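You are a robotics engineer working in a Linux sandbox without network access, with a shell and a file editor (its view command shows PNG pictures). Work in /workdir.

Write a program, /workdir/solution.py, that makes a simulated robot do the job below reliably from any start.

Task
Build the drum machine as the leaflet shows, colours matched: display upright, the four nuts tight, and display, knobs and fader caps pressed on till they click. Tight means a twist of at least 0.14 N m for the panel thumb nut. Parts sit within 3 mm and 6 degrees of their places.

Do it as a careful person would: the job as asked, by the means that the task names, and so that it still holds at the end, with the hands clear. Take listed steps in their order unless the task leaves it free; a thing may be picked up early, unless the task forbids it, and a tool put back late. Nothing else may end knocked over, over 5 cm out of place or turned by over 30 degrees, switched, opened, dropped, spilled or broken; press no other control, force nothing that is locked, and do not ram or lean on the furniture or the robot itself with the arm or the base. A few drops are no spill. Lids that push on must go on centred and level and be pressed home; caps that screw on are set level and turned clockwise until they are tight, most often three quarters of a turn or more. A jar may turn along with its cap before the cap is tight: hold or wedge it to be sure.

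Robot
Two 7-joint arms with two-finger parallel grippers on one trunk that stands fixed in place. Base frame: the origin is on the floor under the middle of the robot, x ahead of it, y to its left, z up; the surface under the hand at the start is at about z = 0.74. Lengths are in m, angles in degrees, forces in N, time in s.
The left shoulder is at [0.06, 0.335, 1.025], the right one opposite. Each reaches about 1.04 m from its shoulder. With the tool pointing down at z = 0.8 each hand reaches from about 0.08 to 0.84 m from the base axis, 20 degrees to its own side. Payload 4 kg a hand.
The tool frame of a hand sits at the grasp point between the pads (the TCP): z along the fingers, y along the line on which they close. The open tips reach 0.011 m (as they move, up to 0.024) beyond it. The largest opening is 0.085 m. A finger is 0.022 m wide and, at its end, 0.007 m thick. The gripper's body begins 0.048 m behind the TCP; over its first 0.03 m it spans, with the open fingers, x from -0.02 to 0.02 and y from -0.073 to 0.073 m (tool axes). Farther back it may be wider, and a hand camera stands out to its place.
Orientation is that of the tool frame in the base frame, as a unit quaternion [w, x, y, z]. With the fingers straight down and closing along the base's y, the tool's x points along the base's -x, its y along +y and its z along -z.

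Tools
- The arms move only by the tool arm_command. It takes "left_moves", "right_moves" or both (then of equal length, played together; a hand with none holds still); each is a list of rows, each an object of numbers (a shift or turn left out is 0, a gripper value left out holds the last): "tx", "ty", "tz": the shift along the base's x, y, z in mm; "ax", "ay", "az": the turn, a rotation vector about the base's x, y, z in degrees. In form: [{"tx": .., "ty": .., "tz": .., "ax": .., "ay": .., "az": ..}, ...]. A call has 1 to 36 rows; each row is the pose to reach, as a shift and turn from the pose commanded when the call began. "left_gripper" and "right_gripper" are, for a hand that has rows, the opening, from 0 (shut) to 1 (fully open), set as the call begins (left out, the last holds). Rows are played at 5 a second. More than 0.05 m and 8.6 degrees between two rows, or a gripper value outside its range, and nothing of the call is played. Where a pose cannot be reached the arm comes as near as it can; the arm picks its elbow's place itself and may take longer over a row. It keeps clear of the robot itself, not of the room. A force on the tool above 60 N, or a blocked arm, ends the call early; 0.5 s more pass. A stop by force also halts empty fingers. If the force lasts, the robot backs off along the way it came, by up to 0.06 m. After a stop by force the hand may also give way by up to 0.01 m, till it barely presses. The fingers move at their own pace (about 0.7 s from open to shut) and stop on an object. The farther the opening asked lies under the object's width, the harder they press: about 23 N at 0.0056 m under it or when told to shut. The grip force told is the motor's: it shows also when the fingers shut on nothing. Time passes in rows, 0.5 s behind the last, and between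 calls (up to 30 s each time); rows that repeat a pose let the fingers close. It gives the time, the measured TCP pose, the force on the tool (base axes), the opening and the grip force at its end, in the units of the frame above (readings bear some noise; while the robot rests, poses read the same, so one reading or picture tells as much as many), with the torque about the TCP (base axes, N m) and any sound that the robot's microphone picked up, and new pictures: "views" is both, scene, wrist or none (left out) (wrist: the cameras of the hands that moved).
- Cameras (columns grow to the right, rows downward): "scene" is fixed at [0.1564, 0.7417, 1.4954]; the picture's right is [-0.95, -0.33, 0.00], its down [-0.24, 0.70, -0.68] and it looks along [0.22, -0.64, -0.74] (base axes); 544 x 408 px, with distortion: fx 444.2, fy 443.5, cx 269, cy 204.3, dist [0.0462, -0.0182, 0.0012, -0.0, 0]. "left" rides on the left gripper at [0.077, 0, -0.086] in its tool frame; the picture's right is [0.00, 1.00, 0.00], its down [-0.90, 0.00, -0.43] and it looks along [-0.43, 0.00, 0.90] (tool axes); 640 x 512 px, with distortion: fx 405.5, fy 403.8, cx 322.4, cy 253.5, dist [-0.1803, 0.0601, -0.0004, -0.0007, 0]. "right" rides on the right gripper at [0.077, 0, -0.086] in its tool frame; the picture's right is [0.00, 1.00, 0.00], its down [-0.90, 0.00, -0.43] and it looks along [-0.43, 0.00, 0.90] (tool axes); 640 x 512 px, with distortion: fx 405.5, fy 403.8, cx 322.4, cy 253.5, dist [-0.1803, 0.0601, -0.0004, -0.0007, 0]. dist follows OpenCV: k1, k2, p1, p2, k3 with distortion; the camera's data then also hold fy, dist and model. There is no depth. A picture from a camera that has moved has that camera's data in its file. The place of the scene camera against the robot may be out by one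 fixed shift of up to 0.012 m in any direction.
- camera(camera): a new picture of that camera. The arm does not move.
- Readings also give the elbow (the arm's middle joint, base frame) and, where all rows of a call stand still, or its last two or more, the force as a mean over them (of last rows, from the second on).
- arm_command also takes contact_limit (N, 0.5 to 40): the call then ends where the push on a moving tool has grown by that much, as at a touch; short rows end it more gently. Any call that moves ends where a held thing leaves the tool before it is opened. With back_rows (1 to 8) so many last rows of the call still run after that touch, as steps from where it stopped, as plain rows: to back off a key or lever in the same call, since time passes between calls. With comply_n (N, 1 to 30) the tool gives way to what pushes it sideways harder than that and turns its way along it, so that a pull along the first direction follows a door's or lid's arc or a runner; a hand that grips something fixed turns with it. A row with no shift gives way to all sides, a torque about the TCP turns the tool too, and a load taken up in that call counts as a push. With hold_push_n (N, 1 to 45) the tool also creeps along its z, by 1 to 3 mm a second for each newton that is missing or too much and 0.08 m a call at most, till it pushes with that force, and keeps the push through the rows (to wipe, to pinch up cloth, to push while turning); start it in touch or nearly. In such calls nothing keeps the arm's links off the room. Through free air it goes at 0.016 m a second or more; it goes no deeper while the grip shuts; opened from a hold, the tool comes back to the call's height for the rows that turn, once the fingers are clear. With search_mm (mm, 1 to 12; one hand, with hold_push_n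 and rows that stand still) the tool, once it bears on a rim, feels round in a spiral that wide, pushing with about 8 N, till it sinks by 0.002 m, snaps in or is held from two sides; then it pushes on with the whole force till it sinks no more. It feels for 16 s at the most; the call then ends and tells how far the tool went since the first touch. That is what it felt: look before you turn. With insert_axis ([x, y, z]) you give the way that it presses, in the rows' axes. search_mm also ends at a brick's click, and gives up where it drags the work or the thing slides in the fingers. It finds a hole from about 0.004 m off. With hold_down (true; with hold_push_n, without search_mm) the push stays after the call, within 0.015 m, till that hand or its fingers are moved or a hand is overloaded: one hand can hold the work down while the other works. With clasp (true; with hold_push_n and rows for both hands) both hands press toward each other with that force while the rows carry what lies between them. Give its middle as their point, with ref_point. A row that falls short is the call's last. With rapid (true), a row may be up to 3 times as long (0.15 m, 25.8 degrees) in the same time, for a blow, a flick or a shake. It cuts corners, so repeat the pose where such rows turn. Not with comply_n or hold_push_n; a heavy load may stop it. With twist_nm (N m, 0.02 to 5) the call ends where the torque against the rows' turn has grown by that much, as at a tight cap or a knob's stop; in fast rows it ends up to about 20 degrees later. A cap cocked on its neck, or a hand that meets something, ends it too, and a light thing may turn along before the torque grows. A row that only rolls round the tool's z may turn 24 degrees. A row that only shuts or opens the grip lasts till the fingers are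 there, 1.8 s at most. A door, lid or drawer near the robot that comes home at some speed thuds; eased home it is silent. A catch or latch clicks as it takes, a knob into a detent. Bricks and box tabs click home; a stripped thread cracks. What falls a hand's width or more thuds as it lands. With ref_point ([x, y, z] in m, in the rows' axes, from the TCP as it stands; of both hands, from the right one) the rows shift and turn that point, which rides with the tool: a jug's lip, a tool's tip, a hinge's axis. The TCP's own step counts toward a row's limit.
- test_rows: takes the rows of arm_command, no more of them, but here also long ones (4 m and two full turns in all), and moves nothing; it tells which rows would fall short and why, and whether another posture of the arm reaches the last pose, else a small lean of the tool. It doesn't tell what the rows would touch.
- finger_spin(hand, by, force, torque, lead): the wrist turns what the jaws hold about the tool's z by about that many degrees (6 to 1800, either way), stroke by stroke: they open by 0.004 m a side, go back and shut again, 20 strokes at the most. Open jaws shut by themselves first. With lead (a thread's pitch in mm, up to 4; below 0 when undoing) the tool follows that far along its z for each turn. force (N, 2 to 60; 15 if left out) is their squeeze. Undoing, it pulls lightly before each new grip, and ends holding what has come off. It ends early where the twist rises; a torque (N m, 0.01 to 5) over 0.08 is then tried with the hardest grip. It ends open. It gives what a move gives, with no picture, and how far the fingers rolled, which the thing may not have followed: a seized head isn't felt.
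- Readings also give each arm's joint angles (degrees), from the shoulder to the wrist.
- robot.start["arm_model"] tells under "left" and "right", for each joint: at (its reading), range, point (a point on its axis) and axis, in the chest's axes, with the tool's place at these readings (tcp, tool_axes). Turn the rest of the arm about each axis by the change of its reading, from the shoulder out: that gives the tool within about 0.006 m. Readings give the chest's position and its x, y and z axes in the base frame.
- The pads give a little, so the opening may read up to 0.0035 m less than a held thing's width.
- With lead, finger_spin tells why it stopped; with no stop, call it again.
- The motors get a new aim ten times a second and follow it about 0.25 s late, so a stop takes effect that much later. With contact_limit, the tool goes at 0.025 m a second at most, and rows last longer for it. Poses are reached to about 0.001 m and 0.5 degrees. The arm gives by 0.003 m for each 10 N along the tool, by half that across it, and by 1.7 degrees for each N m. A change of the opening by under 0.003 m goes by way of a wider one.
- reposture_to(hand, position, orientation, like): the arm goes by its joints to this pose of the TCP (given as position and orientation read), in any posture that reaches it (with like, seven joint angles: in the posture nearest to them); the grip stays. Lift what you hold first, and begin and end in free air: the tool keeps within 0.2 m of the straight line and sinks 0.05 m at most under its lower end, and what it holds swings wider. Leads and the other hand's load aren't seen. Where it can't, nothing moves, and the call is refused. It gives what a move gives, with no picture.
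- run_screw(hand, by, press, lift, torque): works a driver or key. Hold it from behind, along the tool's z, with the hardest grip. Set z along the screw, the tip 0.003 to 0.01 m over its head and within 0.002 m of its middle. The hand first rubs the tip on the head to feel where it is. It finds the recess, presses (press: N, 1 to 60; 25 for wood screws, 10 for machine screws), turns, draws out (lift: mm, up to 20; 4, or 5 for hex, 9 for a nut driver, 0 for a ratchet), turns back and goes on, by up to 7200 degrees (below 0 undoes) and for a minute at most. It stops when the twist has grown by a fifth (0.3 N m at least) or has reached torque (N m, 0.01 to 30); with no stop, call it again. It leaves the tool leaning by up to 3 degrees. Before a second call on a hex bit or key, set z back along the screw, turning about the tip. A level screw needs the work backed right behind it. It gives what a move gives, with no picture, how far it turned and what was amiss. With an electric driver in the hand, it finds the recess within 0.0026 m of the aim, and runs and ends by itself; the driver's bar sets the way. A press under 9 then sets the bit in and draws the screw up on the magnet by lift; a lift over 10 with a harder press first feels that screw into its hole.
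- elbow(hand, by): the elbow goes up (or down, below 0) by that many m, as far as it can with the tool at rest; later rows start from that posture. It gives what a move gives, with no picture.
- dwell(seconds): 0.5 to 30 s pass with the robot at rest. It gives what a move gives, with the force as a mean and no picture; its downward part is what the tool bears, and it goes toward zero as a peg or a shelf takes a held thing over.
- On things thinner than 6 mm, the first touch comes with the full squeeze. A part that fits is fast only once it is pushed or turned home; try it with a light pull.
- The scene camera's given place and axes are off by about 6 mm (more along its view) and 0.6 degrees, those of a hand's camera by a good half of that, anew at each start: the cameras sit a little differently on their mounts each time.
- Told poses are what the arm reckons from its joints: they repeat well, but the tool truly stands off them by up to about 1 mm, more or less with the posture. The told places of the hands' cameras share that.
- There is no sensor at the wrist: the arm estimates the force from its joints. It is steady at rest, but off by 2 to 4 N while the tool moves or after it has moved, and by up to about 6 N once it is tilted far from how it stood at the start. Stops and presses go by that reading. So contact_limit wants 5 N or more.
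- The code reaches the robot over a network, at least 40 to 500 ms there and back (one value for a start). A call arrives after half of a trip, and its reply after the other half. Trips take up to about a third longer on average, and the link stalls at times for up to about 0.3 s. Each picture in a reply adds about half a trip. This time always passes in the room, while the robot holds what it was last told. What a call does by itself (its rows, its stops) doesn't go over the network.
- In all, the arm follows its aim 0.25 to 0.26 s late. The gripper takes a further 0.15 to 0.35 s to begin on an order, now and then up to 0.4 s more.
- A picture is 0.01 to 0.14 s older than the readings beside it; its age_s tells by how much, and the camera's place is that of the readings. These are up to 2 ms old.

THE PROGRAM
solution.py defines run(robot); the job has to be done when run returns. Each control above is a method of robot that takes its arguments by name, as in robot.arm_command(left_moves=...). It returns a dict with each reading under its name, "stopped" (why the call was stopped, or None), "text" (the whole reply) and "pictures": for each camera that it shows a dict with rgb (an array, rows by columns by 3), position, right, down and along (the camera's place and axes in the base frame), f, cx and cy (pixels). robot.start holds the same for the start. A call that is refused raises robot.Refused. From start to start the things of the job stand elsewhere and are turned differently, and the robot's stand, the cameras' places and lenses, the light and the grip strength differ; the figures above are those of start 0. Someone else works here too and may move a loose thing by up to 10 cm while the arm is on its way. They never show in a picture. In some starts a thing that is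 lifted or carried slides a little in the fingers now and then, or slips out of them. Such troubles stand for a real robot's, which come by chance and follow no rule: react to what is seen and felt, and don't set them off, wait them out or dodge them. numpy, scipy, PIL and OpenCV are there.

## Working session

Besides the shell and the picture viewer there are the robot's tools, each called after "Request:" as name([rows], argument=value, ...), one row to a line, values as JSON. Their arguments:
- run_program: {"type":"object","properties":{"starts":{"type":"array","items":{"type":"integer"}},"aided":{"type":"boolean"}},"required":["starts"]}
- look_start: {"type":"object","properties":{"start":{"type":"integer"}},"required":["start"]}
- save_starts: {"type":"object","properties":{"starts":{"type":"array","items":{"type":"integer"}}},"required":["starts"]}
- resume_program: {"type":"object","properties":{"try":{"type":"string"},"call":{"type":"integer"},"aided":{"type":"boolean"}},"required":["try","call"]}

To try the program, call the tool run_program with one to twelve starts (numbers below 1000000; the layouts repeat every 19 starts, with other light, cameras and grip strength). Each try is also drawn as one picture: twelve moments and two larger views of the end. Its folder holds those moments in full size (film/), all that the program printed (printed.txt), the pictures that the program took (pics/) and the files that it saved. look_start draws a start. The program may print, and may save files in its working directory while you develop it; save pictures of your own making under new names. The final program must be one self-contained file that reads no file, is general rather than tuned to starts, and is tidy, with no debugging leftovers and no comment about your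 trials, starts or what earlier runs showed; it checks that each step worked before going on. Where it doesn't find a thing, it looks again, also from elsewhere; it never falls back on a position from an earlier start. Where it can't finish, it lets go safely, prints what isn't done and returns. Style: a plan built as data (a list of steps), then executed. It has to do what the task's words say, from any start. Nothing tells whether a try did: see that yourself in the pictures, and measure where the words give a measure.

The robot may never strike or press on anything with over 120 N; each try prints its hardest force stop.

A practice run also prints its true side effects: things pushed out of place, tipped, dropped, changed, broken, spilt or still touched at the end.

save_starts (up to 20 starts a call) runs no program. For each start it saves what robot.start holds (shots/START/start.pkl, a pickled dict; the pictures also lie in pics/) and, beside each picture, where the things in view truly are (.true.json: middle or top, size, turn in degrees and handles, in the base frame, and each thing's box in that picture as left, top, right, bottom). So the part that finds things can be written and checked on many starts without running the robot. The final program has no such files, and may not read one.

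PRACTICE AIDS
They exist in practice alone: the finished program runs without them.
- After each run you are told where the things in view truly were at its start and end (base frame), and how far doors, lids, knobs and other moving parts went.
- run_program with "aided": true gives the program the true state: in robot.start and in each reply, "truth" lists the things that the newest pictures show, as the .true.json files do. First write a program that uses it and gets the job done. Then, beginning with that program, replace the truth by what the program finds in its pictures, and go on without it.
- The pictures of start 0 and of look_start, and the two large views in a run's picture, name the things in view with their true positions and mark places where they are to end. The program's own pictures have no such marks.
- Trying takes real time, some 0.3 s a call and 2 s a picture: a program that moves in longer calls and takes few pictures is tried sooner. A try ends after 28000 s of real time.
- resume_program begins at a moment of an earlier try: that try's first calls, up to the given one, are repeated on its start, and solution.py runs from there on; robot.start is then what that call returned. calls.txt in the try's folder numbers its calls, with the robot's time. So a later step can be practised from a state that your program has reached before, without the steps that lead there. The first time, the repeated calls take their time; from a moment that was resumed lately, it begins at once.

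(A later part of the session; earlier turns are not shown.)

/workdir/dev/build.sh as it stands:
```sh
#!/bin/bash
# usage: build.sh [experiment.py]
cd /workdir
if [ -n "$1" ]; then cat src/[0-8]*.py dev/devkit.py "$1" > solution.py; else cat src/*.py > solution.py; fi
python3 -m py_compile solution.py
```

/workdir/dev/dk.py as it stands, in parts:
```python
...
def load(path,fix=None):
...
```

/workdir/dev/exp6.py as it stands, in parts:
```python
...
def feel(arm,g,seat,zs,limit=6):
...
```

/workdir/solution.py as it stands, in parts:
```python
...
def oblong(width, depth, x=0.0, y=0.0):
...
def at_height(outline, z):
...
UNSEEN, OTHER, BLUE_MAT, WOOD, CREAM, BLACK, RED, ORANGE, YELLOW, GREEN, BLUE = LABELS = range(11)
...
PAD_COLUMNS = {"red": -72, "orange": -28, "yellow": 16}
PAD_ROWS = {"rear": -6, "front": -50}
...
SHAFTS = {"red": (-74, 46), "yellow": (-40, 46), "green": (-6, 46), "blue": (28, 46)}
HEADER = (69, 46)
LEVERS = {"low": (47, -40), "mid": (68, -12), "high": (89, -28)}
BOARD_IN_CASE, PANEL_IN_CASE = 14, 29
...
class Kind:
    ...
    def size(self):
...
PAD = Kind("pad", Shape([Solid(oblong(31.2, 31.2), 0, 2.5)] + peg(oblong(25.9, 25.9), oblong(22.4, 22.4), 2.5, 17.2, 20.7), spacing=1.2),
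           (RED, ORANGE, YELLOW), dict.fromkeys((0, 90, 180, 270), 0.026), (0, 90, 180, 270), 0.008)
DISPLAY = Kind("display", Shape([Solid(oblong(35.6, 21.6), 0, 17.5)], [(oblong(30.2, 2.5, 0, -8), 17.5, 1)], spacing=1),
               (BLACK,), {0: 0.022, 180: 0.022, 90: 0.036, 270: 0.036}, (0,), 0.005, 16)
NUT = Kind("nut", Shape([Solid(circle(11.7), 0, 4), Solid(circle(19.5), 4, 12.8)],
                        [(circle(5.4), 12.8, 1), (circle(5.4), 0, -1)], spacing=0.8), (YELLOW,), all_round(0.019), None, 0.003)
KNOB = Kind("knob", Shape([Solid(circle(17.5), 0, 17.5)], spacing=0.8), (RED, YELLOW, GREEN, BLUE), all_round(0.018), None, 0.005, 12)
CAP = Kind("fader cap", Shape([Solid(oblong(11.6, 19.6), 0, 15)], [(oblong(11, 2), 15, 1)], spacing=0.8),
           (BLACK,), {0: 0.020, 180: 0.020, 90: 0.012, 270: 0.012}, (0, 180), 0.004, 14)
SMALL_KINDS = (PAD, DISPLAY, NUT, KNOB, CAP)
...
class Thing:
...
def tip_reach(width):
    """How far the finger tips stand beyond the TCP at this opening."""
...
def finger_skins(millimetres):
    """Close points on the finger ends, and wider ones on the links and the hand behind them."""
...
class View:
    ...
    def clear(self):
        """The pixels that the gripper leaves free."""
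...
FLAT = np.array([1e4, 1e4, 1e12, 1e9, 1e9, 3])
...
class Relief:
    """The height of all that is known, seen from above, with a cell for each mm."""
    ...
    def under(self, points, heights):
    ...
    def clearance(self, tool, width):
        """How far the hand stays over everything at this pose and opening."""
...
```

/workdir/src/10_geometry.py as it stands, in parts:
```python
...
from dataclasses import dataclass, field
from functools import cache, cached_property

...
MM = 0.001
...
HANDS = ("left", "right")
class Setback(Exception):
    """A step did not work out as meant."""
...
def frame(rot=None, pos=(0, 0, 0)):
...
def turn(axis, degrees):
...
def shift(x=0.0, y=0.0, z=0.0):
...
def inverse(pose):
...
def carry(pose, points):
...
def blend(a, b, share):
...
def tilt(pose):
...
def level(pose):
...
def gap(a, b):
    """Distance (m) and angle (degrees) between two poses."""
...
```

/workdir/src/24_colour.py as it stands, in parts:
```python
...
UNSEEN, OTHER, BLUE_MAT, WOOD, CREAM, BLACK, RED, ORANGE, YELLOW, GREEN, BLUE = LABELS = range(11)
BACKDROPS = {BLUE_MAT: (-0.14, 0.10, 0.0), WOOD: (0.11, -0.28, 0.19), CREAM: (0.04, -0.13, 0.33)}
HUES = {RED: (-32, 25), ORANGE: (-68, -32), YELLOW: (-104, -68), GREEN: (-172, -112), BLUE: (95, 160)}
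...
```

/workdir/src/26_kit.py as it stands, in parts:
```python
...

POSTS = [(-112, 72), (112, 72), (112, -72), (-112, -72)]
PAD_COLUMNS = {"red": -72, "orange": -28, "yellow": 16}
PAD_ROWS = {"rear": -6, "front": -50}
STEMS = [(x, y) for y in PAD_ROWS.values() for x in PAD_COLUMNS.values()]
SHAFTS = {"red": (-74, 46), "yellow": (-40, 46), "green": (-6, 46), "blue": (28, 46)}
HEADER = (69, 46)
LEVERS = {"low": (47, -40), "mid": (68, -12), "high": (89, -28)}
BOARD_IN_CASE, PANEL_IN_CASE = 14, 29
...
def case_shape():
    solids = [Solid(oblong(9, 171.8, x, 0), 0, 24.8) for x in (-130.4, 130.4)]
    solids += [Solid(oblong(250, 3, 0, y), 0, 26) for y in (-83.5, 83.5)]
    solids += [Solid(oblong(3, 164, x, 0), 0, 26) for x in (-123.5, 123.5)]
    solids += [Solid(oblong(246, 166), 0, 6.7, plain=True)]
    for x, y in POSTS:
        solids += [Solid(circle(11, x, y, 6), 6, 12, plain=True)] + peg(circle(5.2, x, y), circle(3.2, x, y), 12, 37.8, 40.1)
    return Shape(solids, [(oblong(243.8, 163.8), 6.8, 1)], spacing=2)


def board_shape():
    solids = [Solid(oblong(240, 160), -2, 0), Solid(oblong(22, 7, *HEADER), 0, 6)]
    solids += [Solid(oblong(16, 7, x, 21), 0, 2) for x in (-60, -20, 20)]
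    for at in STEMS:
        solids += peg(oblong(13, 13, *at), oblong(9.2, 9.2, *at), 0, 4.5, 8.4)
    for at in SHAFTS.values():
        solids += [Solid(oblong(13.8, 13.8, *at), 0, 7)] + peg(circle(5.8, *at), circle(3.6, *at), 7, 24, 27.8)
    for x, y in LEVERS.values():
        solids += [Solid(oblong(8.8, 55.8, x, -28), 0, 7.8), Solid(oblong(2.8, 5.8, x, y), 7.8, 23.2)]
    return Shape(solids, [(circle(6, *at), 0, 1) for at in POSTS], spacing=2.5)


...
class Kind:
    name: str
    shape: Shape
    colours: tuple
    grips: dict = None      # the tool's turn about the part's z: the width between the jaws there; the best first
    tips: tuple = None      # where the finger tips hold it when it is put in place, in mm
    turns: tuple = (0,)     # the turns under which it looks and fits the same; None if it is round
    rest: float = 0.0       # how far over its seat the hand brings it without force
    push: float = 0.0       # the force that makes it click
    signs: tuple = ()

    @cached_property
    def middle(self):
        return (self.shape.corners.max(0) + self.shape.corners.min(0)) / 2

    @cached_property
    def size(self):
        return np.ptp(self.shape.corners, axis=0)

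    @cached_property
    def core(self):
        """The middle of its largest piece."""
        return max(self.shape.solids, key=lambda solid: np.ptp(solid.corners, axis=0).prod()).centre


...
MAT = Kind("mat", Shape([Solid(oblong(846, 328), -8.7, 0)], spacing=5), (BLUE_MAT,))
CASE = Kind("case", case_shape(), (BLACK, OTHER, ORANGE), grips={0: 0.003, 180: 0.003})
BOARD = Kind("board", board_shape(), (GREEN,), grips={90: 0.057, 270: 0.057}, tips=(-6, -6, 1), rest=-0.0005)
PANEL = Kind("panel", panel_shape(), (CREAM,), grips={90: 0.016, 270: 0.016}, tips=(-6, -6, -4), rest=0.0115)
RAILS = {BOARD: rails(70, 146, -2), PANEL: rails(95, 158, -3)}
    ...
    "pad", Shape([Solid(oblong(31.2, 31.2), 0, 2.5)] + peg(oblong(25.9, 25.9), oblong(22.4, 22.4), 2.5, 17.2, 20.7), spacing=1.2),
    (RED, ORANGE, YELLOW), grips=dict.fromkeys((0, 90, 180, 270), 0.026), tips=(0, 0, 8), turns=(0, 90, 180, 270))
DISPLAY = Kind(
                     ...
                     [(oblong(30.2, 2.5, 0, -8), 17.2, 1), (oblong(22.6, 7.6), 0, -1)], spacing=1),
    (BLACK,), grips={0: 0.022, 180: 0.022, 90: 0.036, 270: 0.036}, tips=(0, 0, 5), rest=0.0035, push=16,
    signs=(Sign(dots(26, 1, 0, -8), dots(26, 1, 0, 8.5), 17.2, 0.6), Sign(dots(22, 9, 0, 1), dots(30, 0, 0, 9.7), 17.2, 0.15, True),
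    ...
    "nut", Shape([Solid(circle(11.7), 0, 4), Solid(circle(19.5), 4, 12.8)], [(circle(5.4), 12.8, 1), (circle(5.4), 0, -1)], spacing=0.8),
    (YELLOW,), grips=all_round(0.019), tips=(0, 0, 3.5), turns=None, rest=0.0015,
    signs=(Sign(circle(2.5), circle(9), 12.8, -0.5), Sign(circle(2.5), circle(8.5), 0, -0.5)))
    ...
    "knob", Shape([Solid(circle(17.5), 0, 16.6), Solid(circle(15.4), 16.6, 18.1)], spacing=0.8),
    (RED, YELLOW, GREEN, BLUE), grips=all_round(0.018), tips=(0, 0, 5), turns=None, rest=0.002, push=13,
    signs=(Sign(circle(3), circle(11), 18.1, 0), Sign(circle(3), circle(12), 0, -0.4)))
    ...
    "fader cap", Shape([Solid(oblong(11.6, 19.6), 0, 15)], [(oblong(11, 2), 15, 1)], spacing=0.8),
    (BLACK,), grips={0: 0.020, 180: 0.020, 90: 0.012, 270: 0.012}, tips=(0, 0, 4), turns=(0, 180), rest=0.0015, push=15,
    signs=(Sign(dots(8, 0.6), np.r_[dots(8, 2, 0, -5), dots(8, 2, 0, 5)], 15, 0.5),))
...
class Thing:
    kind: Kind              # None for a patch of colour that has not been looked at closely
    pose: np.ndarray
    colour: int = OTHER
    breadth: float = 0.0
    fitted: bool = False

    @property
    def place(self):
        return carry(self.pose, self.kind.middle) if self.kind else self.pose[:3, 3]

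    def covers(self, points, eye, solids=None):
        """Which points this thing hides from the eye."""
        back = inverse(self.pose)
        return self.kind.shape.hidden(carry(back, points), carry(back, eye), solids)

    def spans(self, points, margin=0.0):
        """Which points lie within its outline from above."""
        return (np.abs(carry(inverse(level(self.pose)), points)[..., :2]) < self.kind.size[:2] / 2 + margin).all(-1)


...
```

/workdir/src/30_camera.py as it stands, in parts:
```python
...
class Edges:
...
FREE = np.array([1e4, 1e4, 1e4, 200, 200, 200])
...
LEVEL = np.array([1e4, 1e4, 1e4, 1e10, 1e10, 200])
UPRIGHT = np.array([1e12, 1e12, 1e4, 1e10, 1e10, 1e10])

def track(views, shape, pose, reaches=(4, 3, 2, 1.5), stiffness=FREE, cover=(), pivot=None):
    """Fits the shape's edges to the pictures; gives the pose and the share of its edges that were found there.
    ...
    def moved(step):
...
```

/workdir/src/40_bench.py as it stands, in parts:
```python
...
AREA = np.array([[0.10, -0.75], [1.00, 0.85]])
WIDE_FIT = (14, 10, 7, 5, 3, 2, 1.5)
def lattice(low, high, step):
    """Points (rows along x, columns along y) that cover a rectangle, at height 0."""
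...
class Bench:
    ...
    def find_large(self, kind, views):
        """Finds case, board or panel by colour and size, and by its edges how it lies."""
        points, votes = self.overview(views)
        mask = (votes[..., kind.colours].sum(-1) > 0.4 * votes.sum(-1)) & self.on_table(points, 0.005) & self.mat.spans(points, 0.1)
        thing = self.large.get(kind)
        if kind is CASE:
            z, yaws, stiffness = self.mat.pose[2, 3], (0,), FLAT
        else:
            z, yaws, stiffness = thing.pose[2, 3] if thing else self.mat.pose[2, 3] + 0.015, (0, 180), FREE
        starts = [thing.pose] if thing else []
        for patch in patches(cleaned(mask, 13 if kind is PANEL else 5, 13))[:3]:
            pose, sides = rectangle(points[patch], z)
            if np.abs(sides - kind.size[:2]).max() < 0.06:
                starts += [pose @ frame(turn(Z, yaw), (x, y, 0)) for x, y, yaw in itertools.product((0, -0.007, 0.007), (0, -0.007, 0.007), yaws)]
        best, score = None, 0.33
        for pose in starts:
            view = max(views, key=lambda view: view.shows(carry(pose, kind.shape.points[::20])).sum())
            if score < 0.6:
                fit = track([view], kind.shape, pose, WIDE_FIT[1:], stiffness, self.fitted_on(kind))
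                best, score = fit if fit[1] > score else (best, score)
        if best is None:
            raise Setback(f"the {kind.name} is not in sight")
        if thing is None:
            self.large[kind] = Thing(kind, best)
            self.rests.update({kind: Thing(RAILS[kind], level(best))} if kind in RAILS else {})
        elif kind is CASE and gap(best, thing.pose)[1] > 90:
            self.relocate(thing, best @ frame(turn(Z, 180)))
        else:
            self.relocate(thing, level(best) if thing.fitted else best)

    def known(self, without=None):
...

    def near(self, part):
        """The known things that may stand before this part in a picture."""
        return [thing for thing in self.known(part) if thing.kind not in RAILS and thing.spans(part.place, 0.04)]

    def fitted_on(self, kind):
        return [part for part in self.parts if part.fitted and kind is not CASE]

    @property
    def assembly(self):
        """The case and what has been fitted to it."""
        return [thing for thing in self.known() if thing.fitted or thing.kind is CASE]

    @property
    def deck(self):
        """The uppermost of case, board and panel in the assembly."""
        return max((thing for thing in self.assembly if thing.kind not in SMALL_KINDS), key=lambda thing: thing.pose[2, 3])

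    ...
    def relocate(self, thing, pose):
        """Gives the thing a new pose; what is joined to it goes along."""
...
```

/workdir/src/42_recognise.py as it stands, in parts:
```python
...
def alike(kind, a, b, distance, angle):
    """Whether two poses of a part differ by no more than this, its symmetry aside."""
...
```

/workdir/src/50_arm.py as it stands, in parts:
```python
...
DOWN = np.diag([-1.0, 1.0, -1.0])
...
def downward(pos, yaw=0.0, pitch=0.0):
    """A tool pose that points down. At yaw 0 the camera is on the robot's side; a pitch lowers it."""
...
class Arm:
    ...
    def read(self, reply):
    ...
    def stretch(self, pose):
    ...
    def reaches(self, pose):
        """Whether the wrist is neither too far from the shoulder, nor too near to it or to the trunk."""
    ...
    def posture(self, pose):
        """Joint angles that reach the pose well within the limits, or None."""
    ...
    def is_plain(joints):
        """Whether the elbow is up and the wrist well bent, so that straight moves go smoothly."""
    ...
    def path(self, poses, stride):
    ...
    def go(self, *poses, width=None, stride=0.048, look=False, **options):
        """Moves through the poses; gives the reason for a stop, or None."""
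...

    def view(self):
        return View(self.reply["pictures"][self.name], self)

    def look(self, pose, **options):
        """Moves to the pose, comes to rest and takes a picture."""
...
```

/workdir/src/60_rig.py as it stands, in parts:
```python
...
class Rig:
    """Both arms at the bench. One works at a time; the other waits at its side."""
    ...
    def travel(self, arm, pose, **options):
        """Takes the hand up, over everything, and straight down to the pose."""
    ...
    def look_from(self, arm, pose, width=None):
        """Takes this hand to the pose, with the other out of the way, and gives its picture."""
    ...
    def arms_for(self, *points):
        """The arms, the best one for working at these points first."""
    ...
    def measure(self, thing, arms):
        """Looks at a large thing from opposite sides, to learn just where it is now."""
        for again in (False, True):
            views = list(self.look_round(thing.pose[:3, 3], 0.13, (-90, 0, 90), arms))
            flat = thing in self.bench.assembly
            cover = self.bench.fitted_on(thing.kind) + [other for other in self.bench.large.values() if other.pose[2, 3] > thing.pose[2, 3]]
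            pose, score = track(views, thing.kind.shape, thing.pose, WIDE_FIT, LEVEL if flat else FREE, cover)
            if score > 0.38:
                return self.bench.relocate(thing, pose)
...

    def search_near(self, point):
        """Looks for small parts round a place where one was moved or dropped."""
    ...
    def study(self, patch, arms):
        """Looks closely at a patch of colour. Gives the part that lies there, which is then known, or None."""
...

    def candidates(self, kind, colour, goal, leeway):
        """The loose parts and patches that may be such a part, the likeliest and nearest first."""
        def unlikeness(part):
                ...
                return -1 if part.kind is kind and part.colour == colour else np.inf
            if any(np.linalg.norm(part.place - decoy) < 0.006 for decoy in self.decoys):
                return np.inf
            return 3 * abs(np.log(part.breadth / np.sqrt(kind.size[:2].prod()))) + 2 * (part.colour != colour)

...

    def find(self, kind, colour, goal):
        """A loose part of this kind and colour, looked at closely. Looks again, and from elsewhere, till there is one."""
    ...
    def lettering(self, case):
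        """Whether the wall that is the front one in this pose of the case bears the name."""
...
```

```bash
cd /workdir; python3 - <<'E'
import pickle
st=pickle.load(open('shots/0/start.pkl','rb'))
print(st.keys())
print(st['text'][:1500])
print(st['arm_model']['left'])
print({k:v for k,v in st['pictures']['left'].items() if k!='rgb'})
E
cut -c1-330 runs/013_start0/printed.txt | tail -12;  grep -h "stopped" runs/0*/printed.txt | sed 's/.*\(stopped.*\)/\1/' | cut -c1-420 | sort | uniq | awk '!s[substr($0,17,70)]++' | head
```

```text
dict_keys(['stopped', 'text', 'time', 'left_position', 'left_orientation', 'left_contact_force', 'left_ft_torque', 'left_grip_width', 'left_finger_force', 'left_joint angles', 'left_elbow', 'right_position', 'right_orientation', 'right_contact_force', 'right_ft_torque', 'right_grip_width', 'right_finger_force', 'right_joint angles', 'right_elbow', 'chest position', 'chest axes', 'pictures', 'arm_model'])
time: 0.0
left_position: [0.5209, 0.154, 1.0178]
left_orientation: [0.0, 0.0, 1.0, 0.0]
left_contact_force: [0.0, 0.0, 0.0]
left_ft_torque: [0.0, 0.0, 0.0]
left_grip_width: 0.0853
left_finger_force: 0.1
left_joint angles: [4.4, 29.2, -27.4, 76.3, 13.3, 77.6, 148.4]
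left_elbow: [0.2631, 0.3209, 1.3929]
right_position: [0.4637, -0.2841, 1.077]
right_orientation: [0.001, 0.0, 1.0, 0.0]
right_contact_force: [0.0, 0.0, 0.0]
right_ft_torque: [0.0, 0.0, 0.0]
right_grip_width: 0.0853
right_finger_force: 0.1
right_joint angles: [-40.8, 31.8, -79.8, 84.2, 31.4, 89.5, 142.6]
right_elbow: [0.2169, -0.4799, 1.386]
chest position: [-0.0, -0.0001, 1.0248]
chest axes: [[1.0, 0.0004, 0.0], [-0.0004, 1.0, 0.0], [0.0, 0.0, 1.0]]
{'at': [4.37, 29.25, -27.42, 76.31, 13.31, 77.61, 148.35], 'range': [[-175.0, 175.0], [-126.0, 126.0], [-175.0, 175.0], [2.0, 145.0], [-175.0, 175.0], [-117.0, 117.0], [-175.0, 175.0]], 'point': [[0.06, 0.33, -0.1284], [0.0604, 0.3354, 0.0], [0.1634, 0.3339, 0.1836], [0.2629, 0.3206, 0.3686], [0.4332, 0.2084, 0.3252], [0.5212, 0.154, 0.3025], [0.5211, 0.1538, 0.135]], 'axis': [[0.0, 0.0, -1.0], [0.0761, 0.9971, 0.0], [0.4872, -0.0372, 0.8725], [0.4682, 0.8545, -0.225], [0.8315, -0.5122, -0.2149], [0.5244, 0.8514, -0.0003], [-0.0004, -0.0001, -1.0]], 'slides': [False, False, False, False, False, False, False], 'tcp': [0.521, 0.1538, -0.007], 'tool_axes': [[-1.0, -0.0003, 0.0004], [-0.0003, 1.0, -0.0001], [-0.0004, -0.0001, -1.0]]}
{'position': array([0.4451, 0.1541, 1.1037]), 'right': array([ 0.0012,  1.    , -0.0015]), 'down': array([ 9.025e-01, -4.000e-04,  4.307e-01]), 'along': array([ 0.4307, -0.0019, -0.9025]), 'f': 405.5, 'cx': 322.4, 'cy': 253.5, 'fy': 403.8, 'dist': array([-0.1803,  0.0601, -0.0004, -0.0007,  0.    ]), 'model': 'radial', 'age_s': 0.095}
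right_position: [0.4584, -0.072, 0.8032]
right_orientation: [-0.006, 0.964, -0.266, 0.003]
right_contact_force: [-0.1, 3.5, 1.1]
right_mean force: [0.17, 3.55, 1.3]
right_ft_torque: [-0.49, 0.02, -0.05]
right_grip_width: 0.0288
right_finger_force: 0.0
right_joint angles: [39.3, 39.2, 10.2, 100.5, -10.3, 40.5, -54.5]
right_elbow: [0.2698, -0.165, 1.35]
right joints allow a turn about the tool's z of: [160.0, -290.0]
chest position: [-0.0, -0.0001, 1.0248]
chest axes: [[1.0, 0.0, 0.0], [0.0, 1.0, 0.0], [0.0, 0.0, 1.0]]
stopped in row 2 (left hand): the force on the tool changed by as much as was asked; the commanded pose now lies on the row's line, as far along as the tool got"]
stopped in row 3 (right hand): the force on the tool changed by as much as was asked; the commanded pose now lies on the row's line, as far along as the tool got"]
stopped', 'text', 'taken', 'truth', 'pictures'])
stopped', 'text', 'time', 'chest position', 'chest axes', 'fingers rolled', 'strokes', 'pictures'] None
stopped', 'text', 'time', 'left_position', 'left_orientation', 'left_contact_force', 'left_mean force', 'left_ft_torque', 'left_grip_width', 'left_finger_force', 'left_joint angles', 'left_elbow', 'right_position', 'right_orientation', 'right_contact_force', 'right_mean force', 'right_ft_torque', 'right_grip_width', 'right_finger_force', 'right_joint angles', 'right_elbow', "left joints allow a turn about the tool's 
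stopped: the twist at the wrist rose to the torque asked for']
```

```bash
cd /workdir; python3 - <<'E'
import re
p='src/26_kit.py'; s=open(p).read()
s=s.replace('POSTS = [(-112, 72), (112, 72), (112, -72), (-112, -72)]','''POSTS = {"rear left": (-112, 72), "front left": (-112, -72), "front right": (112, -72), "rear right": (112, 72)}''')
s=s.replace('for x, y in POSTS:','for x, y in POSTS.values():').replace('for at in POSTS]','for at in POSTS.values()]')
s=s.replace('''PAD_COLUMNS = {"red": -72, "orange": -28, "yellow": 16}''','''PAD_COLUMNS = {RED: -72, ORANGE: -28, YELLOW: 16}''')
s=s.replace('''SHAFTS = {"red": (-74, 46), "yellow": (-40, 46), "green": (-6, 46), "blue": (28, 46)}''','''SHAFTS = {RED: (-74, 46), YELLOW: (-40, 46), GREEN: (-6, 46), BLUE: (28, 46)}''')
s=s.replace('''LEVERS = {"low": (47, -40), "mid": (68, -12), "high": (89, -28)}''','''LEVERS = {"left": (47, -40), "middle": (68, -12), "right": (89, -28)}''')
s=s.replace('''    rest: float = 0.0       # how far over its seat the hand brings it without force
    push: float = 0.0       # the force that makes it click
''','''    rest: float = 0.0       # how far over its seat the hand brings it without force
    push: float = 0.0       # the force that makes it click
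    thumb: tuple = None     # where it may be pressed from above, in mm
''')
s=s.replace('''CASE = Kind("case", case_shape(), (BLACK, OTHER, ORANGE), grips={0: 0.003, 180: 0.003})''','''CASE = Kind("case", case_shape(), (BLACK, OTHER, ORANGE), grips={0: 0.003, 180: 0.003}, tips=(0, -83.5, 14))''')
s=s.replace('tips=(-6, -6, 1), rest=-0.0005)','tips=(-6, -6, 1.5), thumb=(-6, -6, 0))')
s=s.replace('tips=(-6, -6, -4), rest=0.0115)','tips=(-6, -6, -4), rest=0.012, thumb=(0, 25, 0))')
s=s.replace('tips=(0, 0, 8), turns=(0, 90, 180, 270))','tips=(0, 0, 8), turns=(0, 90, 180, 270), rest=0.0008)')
s=s.replace('rest=0.0035, push=16,','rest=0.0036, push=16, thumb=(0, 0, 17.2),')
s=s.replace('turns=None, rest=0.0015,','turns=None, rest=0.0025,')
s=s.replace('rest=0.002, push=13,','rest=0.0015, push=13, thumb=(0, 0, 18.1),')
s=s.replace('turns=(0, 180), rest=0.0015, push=15,','turns=(0, 180), rest=0.0012, push=15,\n    thumb=(0, 0, 15),')
s=s.replace('''    fitted: bool = False

''','''    fitted: bool = False    # it is in its place
    home: bool = False      # and has clicked, or is tight

''')
open(p,'w').write(s)
p='src/24_colour.py'; s=open(p).read()
s=s.replace('''BACKDROPS =''','''COLOUR_NAMES = {RED: "red", ORANGE: "orange", YELLOW: "yellow", GREEN: "green", BLUE: "blue"}
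BACKDROPS =''',1)
open(p,'w').write(s)
p='src/30_camera.py'; s=open(p).read()
s=s.replace('''UPRIGHT = np.array([1e12, 1e12, 1e4, 1e10, 1e10, 1e10])''','''BETWEEN_JAWS = np.array([1e4, 1e4, 1e4, 1e10, 200, 1e10])''')
open(p,'w').write(s)
p='src/40_bench.py'; s=open(p).read()
s=s.replace("stiffness, self.fitted_on(kind))","stiffness, self.covering(thing) if thing else ())")
s=s.replace('''    def fitted_on(self, kind):
        return [part for part in self.parts if part.fitted and kind is not CASE]
''','''    def covering(self, thing):
        """The known things that lie higher than this large one."""
        return [other for other in self.known(thing) if other.place[2] > thing.pose[2, 3] + 0.005 and thing.spans(other.place, 0.06)]
''')
open(p,'w').write(s)
p='src/60_rig.py'; s=open(p).read()
s=s.replace('''            flat = thing in self.bench.assembly
            cover = self.bench.fitted_on(thing.kind) + [other for other in self.bench.large.values() if other.pose[2, 3] > thing.pose[2, 3]]
            pose, score = track(views, thing.kind.shape, thing.pose, WIDE_FIT, LEVEL if flat else FREE, cover)
''','''            stiffness = LEVEL if thing in self.bench.assembly else FREE
            pose, score = track(views, thing.kind.shape, thing.pose, WIDE_FIT, stiffness, self.bench.covering(thing))
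''')
open(p,'w').write(s)
E
grep -n "covering" src/*.py; python3 - <<'E'
import sys; sys.path.insert(0,'/workdir/dev')
from dk import *
print(BOARD.middle,PANEL.middle,CASE.middle)
E
```

```text
src/40_bench.py:106:                fit = track([view], kind.shape, pose, WIDE_FIT[1:], stiffness, self.covering(thing) if thing else ())
src/40_bench.py:125:    def covering(self, thing):
src/60_rig.py:130:            pose, score = track(views, thing.kind.shape, thing.pose, WIDE_FIT, stiffness, self.bench.covering(thing))
[0.     0.     0.0129] [0.    0.    0.013] [0.      0.      0.02005]
```

```bash
cd /workdir; python3 - <<'E'
p='src/40_bench.py'; s=open(p).read()
a=s.index('    def near(self, part):'); b=s.index('    @property\n    def assembly')
s=s[:a]+'''    def near(self, thing):
        """The known things that may stand before this one in a picture."""
        return [other for other in self.known(thing) if other.spans(thing.place, 0.04) or (thing.kind and thing.spans(other.place, 0.04))]

'''+s[b:]
s=s.replace('self.covering(thing)','self.near(thing)')
open(p,'w').write(s)
p='src/60_rig.py'; s=open(p).read()
s=s.replace('self.bench.covering(thing)','self.bench.near(thing)')
open(p,'w').write(s)
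p='src/50_arm.py'; s=open(p).read()
s=s.replace('''    def view(self):''','''    def feel(self, *poses, stride=0.005):
        """Moves slowly till it touches something; gives the height at which it stays over the last pose."""
        for _ in range(2):
            stop = self.go(*poses, stride=stride, contact_limit=9)
            poses = poses[-1:]
            if not stop or gap(self.pose, poses[0])[0] < 0.0015:
                break
        return self.pose[2, 3] - poses[0][2, 3]

    def push(self, force, **options):
        """Presses along the tool with this force."""
        self.go(*[self.aim] * 8, hold_push_n=force, **options)

    def view(self):''')
open(p,'w').write(s)
E
cat > src/70_grips.py <<'E'


# ---------------------------------------------------------------- choosing hand and grip

STANDOFF, HOVER = 0.05, 0.032       # how far off the hand looks before it takes a thing, and before it seats one
SPARE, TIGHT_SPARE = 0.008, 0.0045  # how much wider than the thing the jaws stand
LEAST_ROOM, LONGEST_DROP, STEEPEST = 0.0008, 0.0045, 56
HOLDS = [(depth * MM, slide * MM) for depth in (5, 3, 1.5) for slide in (0, 3, -3, 6, -6)]


@dataclass(eq=False)
class Grip:
    pose: np.ndarray        # of the tool, in the thing's frame
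    width: float            # between the jaws when they hold
    span: float             # of all that they have to pass
    cost: float = 0.0

    def holds_at(self, width):
        return max(0.0012, self.width - 0.003) < width < self.span + 0.002


@dataclass
class Visit:
    """The hand at one pose."""
    cost: float
    opening: float
    roll: float


@dataclass
class Move:
    thing: Thing
    arm: Arm
    grip: Grip
    take: Visit
    give: Visit
    goal: np.ndarray
    seating: bool

    @property
    def cost(self):
        rolling = abs(self.take.roll - self.arm.joints[6]) + abs(self.give.roll - self.take.roll)
        return self.grip.cost + self.take.cost + self.give.cost + rolling / 300


@cache
def square_grips(kind):
    """The grips from straight above, with which a thing can go into its place."""
    best = next(iter(kind.grips.values()))
    return [Grip(frame(turn(Z, spin) @ DOWN, np.array(kind.tips) * MM + Z * (tip_reach(width) + lift)), width, width,
                 600 * lift + (width != best))
            for spin, width in kind.grips.items() for lift in ((0, 0.0025) if kind in SMALL_KINDS else (0,))]


@cache
def slanted_holds(kind):
    """Ways to hold a small part and lay it flat: the tool's rotation in its frame, the width, and its rotation as it then lies."""
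    jaws = [(turn(Z, spin) @ DOWN, width) for spin, width in kind.grips.items()]
    jaws += [(turn(X, side) @ DOWN, kind.size[2]) for side in (-90, 90)]
    found = []
    for (base, width), quarter in itertools.product(jaws, range(0, 360, 90)):
        lying = DOWN @ turn(Y, quarter) @ base.T
        if lying[2, 2] > -0.5:
            found += [(base @ turn(Y, lean - quarter), width, lying) for lean in np.arange(-52.5, 53, 7.5)]
    return found


def lean_of(tool):
    return 180 - tilt(tool)


class Planner:
    """Plans the way of one thing to its place, by way of stops on the mat where no single grip will do."""

    def __init__(self, rig, thing, shunned=(), reserved=()):
        self.rig, self.thing, self.kind = rig, thing, thing.kind
        self.shunned, self.reserved = shunned, reserved
        self.relief, self.rooms, self.visits = Relief(rig.bench, thing), {}, {}

    def room(self, tool, grip):
        """How much the jaws can stand wider than the thing on the way to this pose, or None."""
        if self.relief.clearance(tool, grip.width) > LEAST_ROOM:
            for spare in (SPARE + 0.006, SPARE, TIGHT_SPARE):
                if all(self.relief.clearance(tool @ shift(z=-back), grip.span + spare) > LEAST_ROOM for back in (0, 0.012, 0.028)):
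                    return spare
        return None

    def visit(self, arm, tool, grip, back):
        """What it takes to bring the hand to this pose from that far back, or None if that can't be done."""
        key = (np.round(tool, 4) + 0.0).tobytes(), grip.width, grip.span
        if (arm, key) not in self.visits:
            self.visits[arm, key] = None
            if lean_of(tool) <= STEEPEST and arm.reaches(tool) and arm.reaches(tool @ shift(z=-back)):
                if key not in self.rooms:
                    self.rooms[key] = self.room(tool, grip)
                spare = self.rooms[key]
                joints = arm.posture(tool) if spare else None
                if joints is not None:
                    cost = 0.5 * (spare <= SPARE) + (spare < SPARE) + 2 * (not arm.is_plain(joints)) + 0.4 * (arm in self.rig.parked)
                    cost += 25 * max(0.0, abs(arm.stretch(tool) - 0.49) - 0.19)
                    cost += 3 * sum(np.less(gap(tool, other), (0.008, 25)).all() for other in self.shunned)
                    self.visits[arm, key] = Visit(cost, grip.span + min(spare, SPARE), joints[6])
        return self.visits[arm, key]

    def direct(self, pose, seat):
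        """The easiest move from this pose right into the seat, or None."""
        goals = [seat @ frame(turn(Z, spin)) for spin in self.kind.turns or range(0, 360, 30)]
        moves = []
        for arm, grip in itertools.product(self.rig.arms, square_grips(self.kind)):
            take = self.visit(arm, pose @ grip.pose, grip, STANDOFF)
            for goal in goals if take else ():
                give = self.visit(arm, goal @ shift(z=self.kind.rest) @ grip.pose, grip, HOVER)
                if give:
                    moves.append(Move(self.thing, arm, grip, take, give, goal, True))
        return min(moves, key=lambda move: move.cost, default=None)

    @cached_property
    def spots(self):
        """Free places on the mat; the roomy ones near the part and near the robot's middle come first."""
        bench = self.rig.bench
        points = lattice(*AREA, 0.004) + Z * bench.mat.pose[2, 3]
        relief = Relief(bench, self.thing, self.reserved)
        bare = np.abs(relief.under(points, relief.close) - points[..., 2]) < 0.0005
        room = 0.004 * cv2.distanceTransform(bare.astype(np.uint8), cv2.DIST_L2, 5)
        wanted = (self.thing.place + 2 * np.array([0.40, 0.0, points[0, 0, 2]])) / 3
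        merit = np.where(room > 0.024, 12 * np.minimum(room, 0.045) - np.linalg.norm(points - wanted, axis=-1), -np.inf)
        found = []
        while len(found) < 6 and merit.max() > -np.inf:
            found.append(points.reshape(-1, 3)[merit.argmax()])
            merit[np.linalg.norm(points - found[-1], axis=-1) < 0.07] = -np.inf
        return found

    def slanted_grips(self, rot, width, lying):
        """Grips in this direction, the deepest first, each with the part's pose over the spot where it is let go."""
        corners = self.kind.shape.corners
        across = corners @ rot[:, 1]
        centre = self.kind.core + rot[:, 1] * ((across.max() + across.min()) / 2 - self.kind.core @ rot[:, 1])
        laid = frame(lying, -lying @ self.kind.middle)
        foot = carry(laid, corners)[:, 2].min()
        for depth, slide in HOLDS:
            grip = Grip(frame(rot, centre + rot @ [slide, 0, depth - tip_reach(width)]), width, np.ptp(across))
            tips = carry(laid @ grip.pose, finger_skins(round(width / MM))[0])[:, 2].min()
            drop = max(0.0005, foot - tips + 1.5 * LEAST_ROOM)
            if drop < LONGEST_DROP:
                yield grip, shift(z=drop - foot) @ laid

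    def detours(self, pose, upright=False):
        """Moves that take the part from this pose to a free spot, the gentlest first."""
        def hardship(hold):
            rot, width, lying = hold
            taken = pose[:3, :3] @ rot
            if lean_of(taken) > STEEPEST or abs(taken[2, 1]) > 0.5 or (upright and lying[2, 2] < 0.5):
                return np.inf
            return max(lean_of(taken), lean_of(lying @ rot)) / 30 + 4 * abs(taken[2, 1]) + 0.5 * (abs(rot[2, 1]) + 1 - lying[2, 2])

        for hold in sorted((hold for hold in slanted_holds(self.kind) if hardship(hold) < np.inf), key=hardship):
            for grip, laid in self.slanted_grips(*hold):
                takes = [(arm, self.visit(arm, pose @ grip.pose, grip, STANDOFF)) for arm in self.rig.arms]
                takes = [(arm, take) for arm, take in takes if take and take.cost < 3]
                for spot in self.spots if takes else ():
                    goals = [frame(turn(Z, yaw), spot) @ laid for yaw in range(0, 360, 30)]
                    moves = [Move(self.thing, arm, grip, take, self.visit(arm, goal @ grip.pose, grip, STANDOFF), goal, False)
                             for (arm, take), goal in itertools.product(takes, goals)]
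                    yield from sorted((move for move in moves if move.give), key=lambda move: move.cost)[:1 if upright else 2]
                if takes:
                    break

    def first_move(self, pose, seat, stops):
        if not stops:
            return self.direct(pose, seat)
        for move in itertools.islice(self.detours(pose, stops == 1), 14):
            if self.first_move(move.goal, seat, stops - 1):
                return move
        return None

    def next_move(self, seat):
        """The first move of the way to the seat with the fewest stops, or None."""
        ways = (self.first_move(self.thing.pose, seat, stops) for stops in range(3 if self.kind in SMALL_KINDS else 1))
        return next(filter(None, ways), None)
E
cat > src/80_builder.py <<'E'


# ---------------------------------------------------------------- the work of the hands

@dataclass(eq=False)
class Seat:
    """Where a part of this kind and colour belongs: at x, y, z (mm) on the case, the board or the panel."""
    kind: Kind
    colour: int
    base: Kind
    at: tuple
    part: Thing = None

    def pose(self, bench):
        return bench.large[self.base].pose @ shift(*np.array(self.at) * MM)


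class Builder:
    JAMMED = 0.0017

    def __init__(self, robot):
        self.rig = Rig(robot)
        self.bench = self.rig.bench
        self.carried, self.shunned = None, []

    def survey(self):
        self.rig.survey()

    def tune_camera(self, hand):
        self.rig.tune_camera(hand)

    def take_stock(self):
        self.rig.take_stock()

    def doubt(self, thing):
        """Gives up what is known of how this thing lies, so that it is looked at again."""
        if thing.fitted:
            self.rig.measure(self.bench.deck, self.rig.arms_for(self.bench.deck.place))
        elif thing.kind in SMALL_KINDS:
            thing.kind, thing.pose = None, shift(*thing.place)
        else:
            self.rig.measure(thing, self.rig.arms_for(thing.place))

    def sight(self, move):
        """Takes the open hand before the thing and looks just where it is; gives the tool's pose for the grip."""
        thing, kind = move.thing, move.thing.kind
        view = self.rig.look_from(move.arm, thing.pose @ move.grip.pose @ shift(z=-STANDOFF), move.take.opening)
        if kind in SMALL_KINDS:
            pose, score = track([view], kind.shape, thing.pose, (6, 4, 3, 2, 1.5), FLAT, self.bench.near(thing), shift(*thing.place))
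            if kind.turns is None and tilt(pose) < 7:
                pose = frame(thing.pose[:3, :3], pose[:3, 3])
            found = score > 0.3 and alike(kind, pose, thing.pose, 0.004, 12)
        else:
            pose, score = track([view], kind.shape, thing.pose, WIDE_FIT, LEVEL if kind is CASE else FREE, self.bench.near(thing))
            found = score > 0.38 and gap(pose, thing.pose)[0] < 0.012
        if not found:
            self.doubt(thing)
            raise Setback(f"the {kind.name} is not where it was")
        if thing.fitted:
            self.bench.relocate(thing, shift(*(pose - thing.pose)[:3, 3]) @ thing.pose)
        else:
            thing.pose = pose
        return thing.pose @ move.grip.pose

    def grasp(self, move):
        arm, tool = move.arm, self.sight(move)
        arm.feel(tool @ shift(z=0.005 - STANDOFF), tool)
        if gap(arm.pose, tool)[0] < self.JAMMED and not arm.go(width=0) and move.grip.holds_at(arm.width):
            return
        self.shunned.append(tool)
        self.let_go(arm, max(arm.width + TIGHT_SPARE, move.take.opening))
        self.doubt(move.thing)
        raise Setback("the grip did not take")

    def pick_up(self, move):
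        self.grasp(move)
        self.carried = move
        move.arm.move(shift(z=0.015) @ move.arm.aim, stride=0.008)

    def let_go(self, arm, opening, back=STANDOFF):
        """Opens the jaws, draws the hand back, and gives its picture."""
        arm.go(width=opening)
        self.carried = None
        away = arm.aim @ shift(z=-back)
        arm.go(blend(arm.aim, away, 0.15), blend(arm.aim, away, 0.4), away, away, away, look=True)
        return arm.view()

    def lay_down(self, move, pose, opening):
        tool = pose @ move.grip.pose
        self.rig.travel(move.arm, shift(z=HOVER) @ tool)
        move.arm.feel(tool, stride=0.004)
        self.let_go(move.arm, opening)
        move.thing.pose = pose
        self.doubt(move.thing)

    def shift_aside(self, move):
        self.pick_up(move)
        self.lay_down(move, move.goal, move.give.opening)

    def empty_hands(self):
        """Puts a carried thing back where it came from; looks for it if it is no longer in the hand."""
        move = self.carried
        if move:
            arm, thing = move.arm, move.thing
            arm.go(width=0)
            if arm.width > 0.004:
                return self.lay_down(move, thing.pose, max(arm.width + TIGHT_SPARE, move.take.opening))
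            self.carried = None
            if thing.kind in SMALL_KINDS:
                self.bench.parts.remove(thing)
                self.rig.search_near(arm.pose[:3, 3])
            else:
                thing.pose = level(arm.pose @ inverse(move.grip.pose))
                thing.pose[2, 3] = self.bench.rests[thing.kind].pose[2, 3]
                self.doubt(thing)

    def clear_away(self, parts, reserved=()):
        """Looks closely at the first of these parts that isn't known, or else moves the first that can be moved."""
        for part in parts:
            if part.kind is None:
                return self.rig.study(part, self.rig.arms_for(part.place))
        for part in parts:
            move = next(Planner(self.rig, part, self.shunned, reserved).detours(part.pose), None)
            if move:
                return self.shift_aside(move)
        raise Setback("there is no room for the fingers")

    def loose_parts(self, point, is_meant):
        """The loose parts that meet a condition, the nearest to this point first."""
        parts = [part for part in self.bench.parts if not part.fitted and not self.rig.is_decoy(part) and is_meant(part)]
        return sorted(parts, key=lambda part: np.linalg.norm(part.place - point))

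    def draw_case_near(self):
        """Pulls the case towards the robot, if that is needed for the hands to reach all over it."""
        case = self.bench.large[CASE]
        spots = np.array([*POSTS.values(), *SHAFTS.values(), HEADER])
        spots = at_height(np.r_[spots, -spots], PANEL_IN_CASE + 28)

        def farthest(pose):
            return max(min(arm.stretch(downward(spot + Z * HOVER)) for arm in self.rig.arms) for spot in carry(pose, spots))

        if farthest(case.pose) < 0.714:
            return
        goals = [case.pose @ shift(y=-way) for way in np.arange(0.010, 0.0451, 0.005)]
        goal = Thing(CASE, next((pose for pose in goals if farthest(pose) < 0.704), goals[-1]))
        for _ in range(16):
            parts = self.loose_parts(case.place, lambda part: goal.spans(part.place, 0.03))
            if parts:
                self.clear_away(parts, [Thing(CASE, goal.pose @ shift(y=-0.01))])
        move = Planner(self.rig, case, self.shunned).direct(case.pose, goal.pose)
        if move is None:
            raise Setback("the case cannot be gripped")
        self.grasp(move)
        move.arm.go(goal.pose @ move.grip.pose, stride=0.003)
        self.let_go(move.arm, 0.015)
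        case.pose = goal.pose
        self.rig.measure(case, [move.arm])
        if farthest(case.pose) > 0.72:
            raise Setback("the case is still too far away")

    def tell_front(self):
        """Turns the case's axes round if its lettered wall is not the one that faces the robot."""
        case = self.bench.large[CASE]
        if not self.rig.lettering(case.pose):
            case.pose = case.pose @ frame(turn(Z, 180))

    def in_hand(self, view, move):
        """The tool's pose in the frame of what it holds, as the picture shows it."""
        kind, meant = move.thing.kind, view.tool @ inverse(move.grip.pose)
        small = kind in SMALL_KINDS
        starts = [shift(z=-drop) @ meant for drop in (0, 0.003)]
        fits = [track([view], kind.shape, start, (6, 4, 3, 2, 1.5) if small else WIDE_FIT, BETWEEN_JAWS if small else FREE,
                      pivot=frame(view.tool[:3, :3], start[:3, 3])) for start in starts]
        pose, score = max(fits, key=lambda fit: fit[1])
        distance, angle = gap(pose, meant)
        if score < 0.3 or distance > (0.005 if small else 0.012) or angle > 7:
            raise Setback(f"the {kind.name} has slipped in the fingers")
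        if small:
            way, across = pose[:3, 3] - meant[:3, 3], view.tool[:3, 1]
            pose = shift(*(way if distance > 0.0017 else across * (way @ across))) @ meant
        return inverse(pose) @ view.tool

    def aim_at(self, seat, move):
        """Hovers over the seat, and looks at it and at the held thing; gives the tool's pose with the thing seated."""
        arm, deck = move.arm, self.bench.deck
        spin = inverse(seat.pose(self.bench)) @ move.goal
        view = self.rig.look_from(arm, shift(z=HOVER) @ move.goal @ move.grip.pose)
        grip = self.in_hand(view, move)
        if seat.kind in SMALL_KINDS:
            cover = [Thing(seat.kind, view.tool @ inverse(grip)), *self.bench.near(deck)]
            pose, score = track([view], deck.kind.shape, deck.pose, WIDE_FIT[2:], LEVEL, cover)
            if score < 0.38 or gap(pose, deck.pose)[0] > 0.005:
                self.empty_hands()
                self.rig.measure(deck, [arm])
                raise Setback(f"the {deck.kind.name} is not where it was")
            self.bench.relocate(deck, pose)
            move.goal = seat.pose(self.bench) @ spin
        else:
            grip = self.in_hand(arm.look(shift(z=HOVER - 0.002) @ move.goal @ grip, stride=0.005), move)
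        return move.goal @ grip

    def lower(self, seat, move):
        """Lowers the held thing onto its seat, feeling for it if need be; tells whether it went down."""
        arm, kind = move.arm, seat.kind
        resting = shift(z=kind.rest) @ self.aim_at(seat, move)
        arm.feel(shift(z=HOVER - kind.rest - 0.003) @ resting, shift(z=-0.001) @ resting, stride=0.0035)
        if self.JAMMED < arm.pose[2, 3] - resting[2, 3] and kind is not PANEL:
            arm.push(10, search_mm=3)
        return arm.pose[2, 3] - resting[2, 3] < 2.5 * self.JAMMED

    def insert(self, seat, move):
        """Puts the held thing on its seat, presses it if it is one that clicks, and lets go; gives the picture after that."""
        arm, thing, snaps = move.arm, move.thing, move.arm.snaps
        if not any(self.lower(seat, move) or arm.snaps > snaps for _ in range(2)):
            raise Setback(f"the {thing.kind.name} does not go into its place")
        for options in ({}, {"search_mm": 2}):
            if thing.kind.push and arm.snaps == snaps:
                arm.push(thing.kind.push, **options)
        thing.pose, thing.home = move.goal, thing.kind.push > 0 and arm.snaps > snaps
        return self.let_go(arm, move.grip.width + (TIGHT_SPARE if thing.kind in SMALL_KINDS else SPARE))

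    def is_on(self, seat, pose):
        """Whether a thing in this pose is on its seat, or on the way down to it."""
        half = seat.kind.rest / 2
        off = inverse(seat.pose(self.bench)) @ pose
        return alike(seat.kind, off, shift(z=half), 0.0028 + half, 5) and np.linalg.norm(off[:2, 3]) < 0.0022

    def check(self, seat, move, view):
        """Looks whether the thing that was let go is on its seat, and notes that."""
        thing = move.thing
        if thing.kind not in SMALL_KINDS:
            self.rig.measure(thing, [move.arm])
        elif not thing.home:
            pose, score = track([view], thing.kind.shape, thing.pose, (5, 3, 2, 1.5), LEVEL, self.bench.near(thing))
            if score < 0.35 or not self.is_on(seat, pose):
                self.doubt(thing)
                thing = self.rig.study(thing, [move.arm])
        if thing is None or thing.kind is not seat.kind or not self.is_on(seat, thing.pose):
            raise Setback(f"the {seat.kind.name} is not in its place")
        thing.fitted, seat.part = True, thing

    def fit(self, seat):
        """Fetches the part for this seat and puts it there."""
        for _ in range(10):
            if seat.kind in SMALL_KINDS:
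                thing = self.rig.find(seat.kind, seat.colour, seat.pose(self.bench)[:3, 3])
            else:
                thing = self.bench.large[seat.kind]
                self.rig.measure(self.bench.large[CASE], self.rig.arms_for(thing.place, self.bench.deck.place))
            if self.is_on(seat, thing.pose):
                thing.fitted, seat.part = True, thing
                return
            move = Planner(self.rig, thing, self.shunned).next_move(seat.pose(self.bench))
            if move is None:
                self.clear_away(self.loose_parts(thing.place, lambda part: part is not thing and thing.spans(part.place, 0.06)))
            elif move.seating:
                self.pick_up(move)
                return self.check(seat, move, self.insert(seat, move))
            else:
                self.shift_aside(move)
        raise Setback(f"the {seat.kind.name} cannot be brought to its place")

    def move_at(self, thing):
        """A hand and a grip for working on a thing that is in its place."""
        move = Planner(self.rig, thing, self.shunned).direct(thing.pose, thing.pose)
        if move is None:
            raise Setback(f"the {thing.kind.name} is out of reach")
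        return move

    def press(self, thing, force):
        """Presses on the thing from above with the shut fingers; gives the arm that did it."""
        tips = level(thing.pose) @ shift(*np.array(thing.kind.thumb) * MM + Z * tip_reach(0))
        arm = self.rig.arms_for(tips[:3, 3])[0]
        poses = [tips @ frame(turn(Z, spin) @ DOWN) for spin in (90, 270)]
        tool = max(poses, key=lambda pose: arm.posture(pose) is not None)
        self.rig.look_from(arm, shift(z=0.025) @ tool, 0)
        arm.feel(shift(z=thing.kind.rest * (thing.kind in SMALL_KINDS)) @ tool, stride=0.003)
        arm.push(force)
        arm.move(shift(z=STANDOFF) @ arm.aim)
        return arm

    def bed_down(self, seat):
        """Sees to it that board or panel lies all the way down on its posts."""
        thing, place = seat.part, seat.pose(self.bench)
        for force in (8, 15, 22, None):
            corners = carry(inverse(place) @ thing.pose, at_height(oblong(*thing.kind.size[:2] / MM), 0))
            if corners[:, 2].max() < 0.002:
                thing.pose = level(thing.pose)
                return
            if force:
                arm = self.press(thing, force)
                thing.fitted = False
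                self.rig.measure(thing, [arm])
                thing.fitted = True
        raise Setback(f"the {thing.kind.name} does not go down")

    def click_home(self, seat):
        """Presses a part that has not clicked yet till it does."""
        thing = seat.part
        for force in (22, 30):
            if not thing.home:
                self.sight(self.move_at(thing))
                snaps = sum(arm.snaps for arm in self.rig.arms)
                self.press(thing, force)
                thing.home = sum(arm.snaps for arm in self.rig.arms) > snaps
        if not thing.home:
            raise Setback(f"the {thing.kind.name} does not click")

    def tighten(self, seat):
        """Screws a nut down till the twist rises."""
        nut = seat.part
        nut.pose = shift(z=NUT.rest) @ seat.pose(self.bench)
        move = self.move_at(nut)
        self.grasp(move)
        arm, lowest = move.arm, (seat.pose(self.bench) @ move.grip.pose)[2, 3] - 0.0025
        for _ in range(8):
            if not nut.home and arm.pose[2, 3] > lowest:
                nut.home = arm.spin(900, 25, 0.2)
        view = self.let_go(arm, NUT.size[0] + SPARE)
        nut.pose = seat.pose(self.bench)
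        if not nut.home:
            raise Setback("the nut does not get tight")

    def withdraw(self):
        """Sets down what is still held, and takes both hands clear."""
        for action in [self.empty_hands] + [partial(self.rig.park, arm) for arm in self.rig.arms]:
            try:
                action()
            except Setback as setback:
                print(f"While withdrawing: {setback}")
E
cat > src/90_plan.py <<'E'


# ---------------------------------------------------------------- the plan

TRIES = 6


class Step:
    def __init__(self, title, action, *details):
        self.title, self.action, self.details = title, action, details


def mounting(title, seat, fastening=None):
    steps = [Step(f"put {title} in place", Builder.fit, seat)]
    return steps + ([Step(f"secure {title}", fastening, seat)] if fastening else [])


def make_plan():
    """The steps of the leaflet, after those that get to know the bench."""
    plan = [Step("survey the bench", Builder.survey)]
    plan += [Step(f"calibrate the {hand} camera", Builder.tune_camera, hand) for hand in reversed(HANDS)]
    plan += [Step("spot the small parts", Builder.take_stock),
             Step("bring the case within reach", Builder.draw_case_near),
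             Step("find the front of the case", Builder.tell_front)]
    plan += mounting("the board", Seat(BOARD, GREEN, CASE, (0, 0, BOARD_IN_CASE)), Builder.bed_down)
    for (row, y), (colour, x) in itertools.product(PAD_ROWS.items(), PAD_COLUMNS.items()):
        plan += mounting(f"the {row} {COLOUR_NAMES[colour]} pad", Seat(PAD, colour, BOARD, (x, y, 0)))
    plan += mounting("the display", Seat(DISPLAY, BLACK, BOARD, (*HEADER, 0)), Builder.click_home)
    plan += mounting("the panel", Seat(PANEL, CREAM, CASE, (0, 0, PANEL_IN_CASE)), Builder.bed_down)
    for name, at in POSTS.items():
        plan += mounting(f"the {name} nut", Seat(NUT, YELLOW, PANEL, (*at, 0)), Builder.tighten)
    for colour, at in SHAFTS.items():
        plan += mounting(f"the {COLOUR_NAMES[colour]} knob", Seat(KNOB, colour, PANEL, (*at, 0)), Builder.click_home)
    for name, at in LEVERS.items():
        plan += mounting(f"the {name} fader cap", Seat(CAP, BLACK, PANEL, (*at, 0)), Builder.click_home)
    return plan


def perform(builder, step):
    """Tries a step till it has worked; tells whether it has."""
    for _ in range(TRIES):
        try:
            builder.empty_hands()
            step.action(builder, *step.details)
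            return True
        except Setback as setback:
            print(f"{step.title}: {setback}")
    return False


def run(robot):
    builder, plan = Builder(robot), make_plan()
    left = list(itertools.dropwhile(partial(perform, builder), plan))
    builder.withdraw()
    print("Not done: " + "; ".join(step.title for step in left) if left else "The drum machine is built.")
E
sed -i 's/from functools import cache, cached_property/from functools import cache, cached_property, partial/' src/10_geometry.py
python3 - <<'E'
p='/workdir/src/60_rig.py'; s=open(p).read()
s=s.replace('''    def candidates(self''','''    def is_decoy(self, part):
        """Whether this is a patch at which a close look has found nothing."""
        return part.kind is None and any(np.linalg.norm(part.place - decoy) < 0.006 for decoy in self.decoys)

    def candidates(self''')
s=s.replace('''            if any(np.linalg.norm(part.place - decoy) < 0.006 for decoy in self.decoys):
                return np.inf''','''            if self.is_decoy(part):
                return np.inf''')
open(p,'w').write(s)
E
dev/build.sh && wc solution.py
```

```text
 1991 11562 97432 solution.py
```

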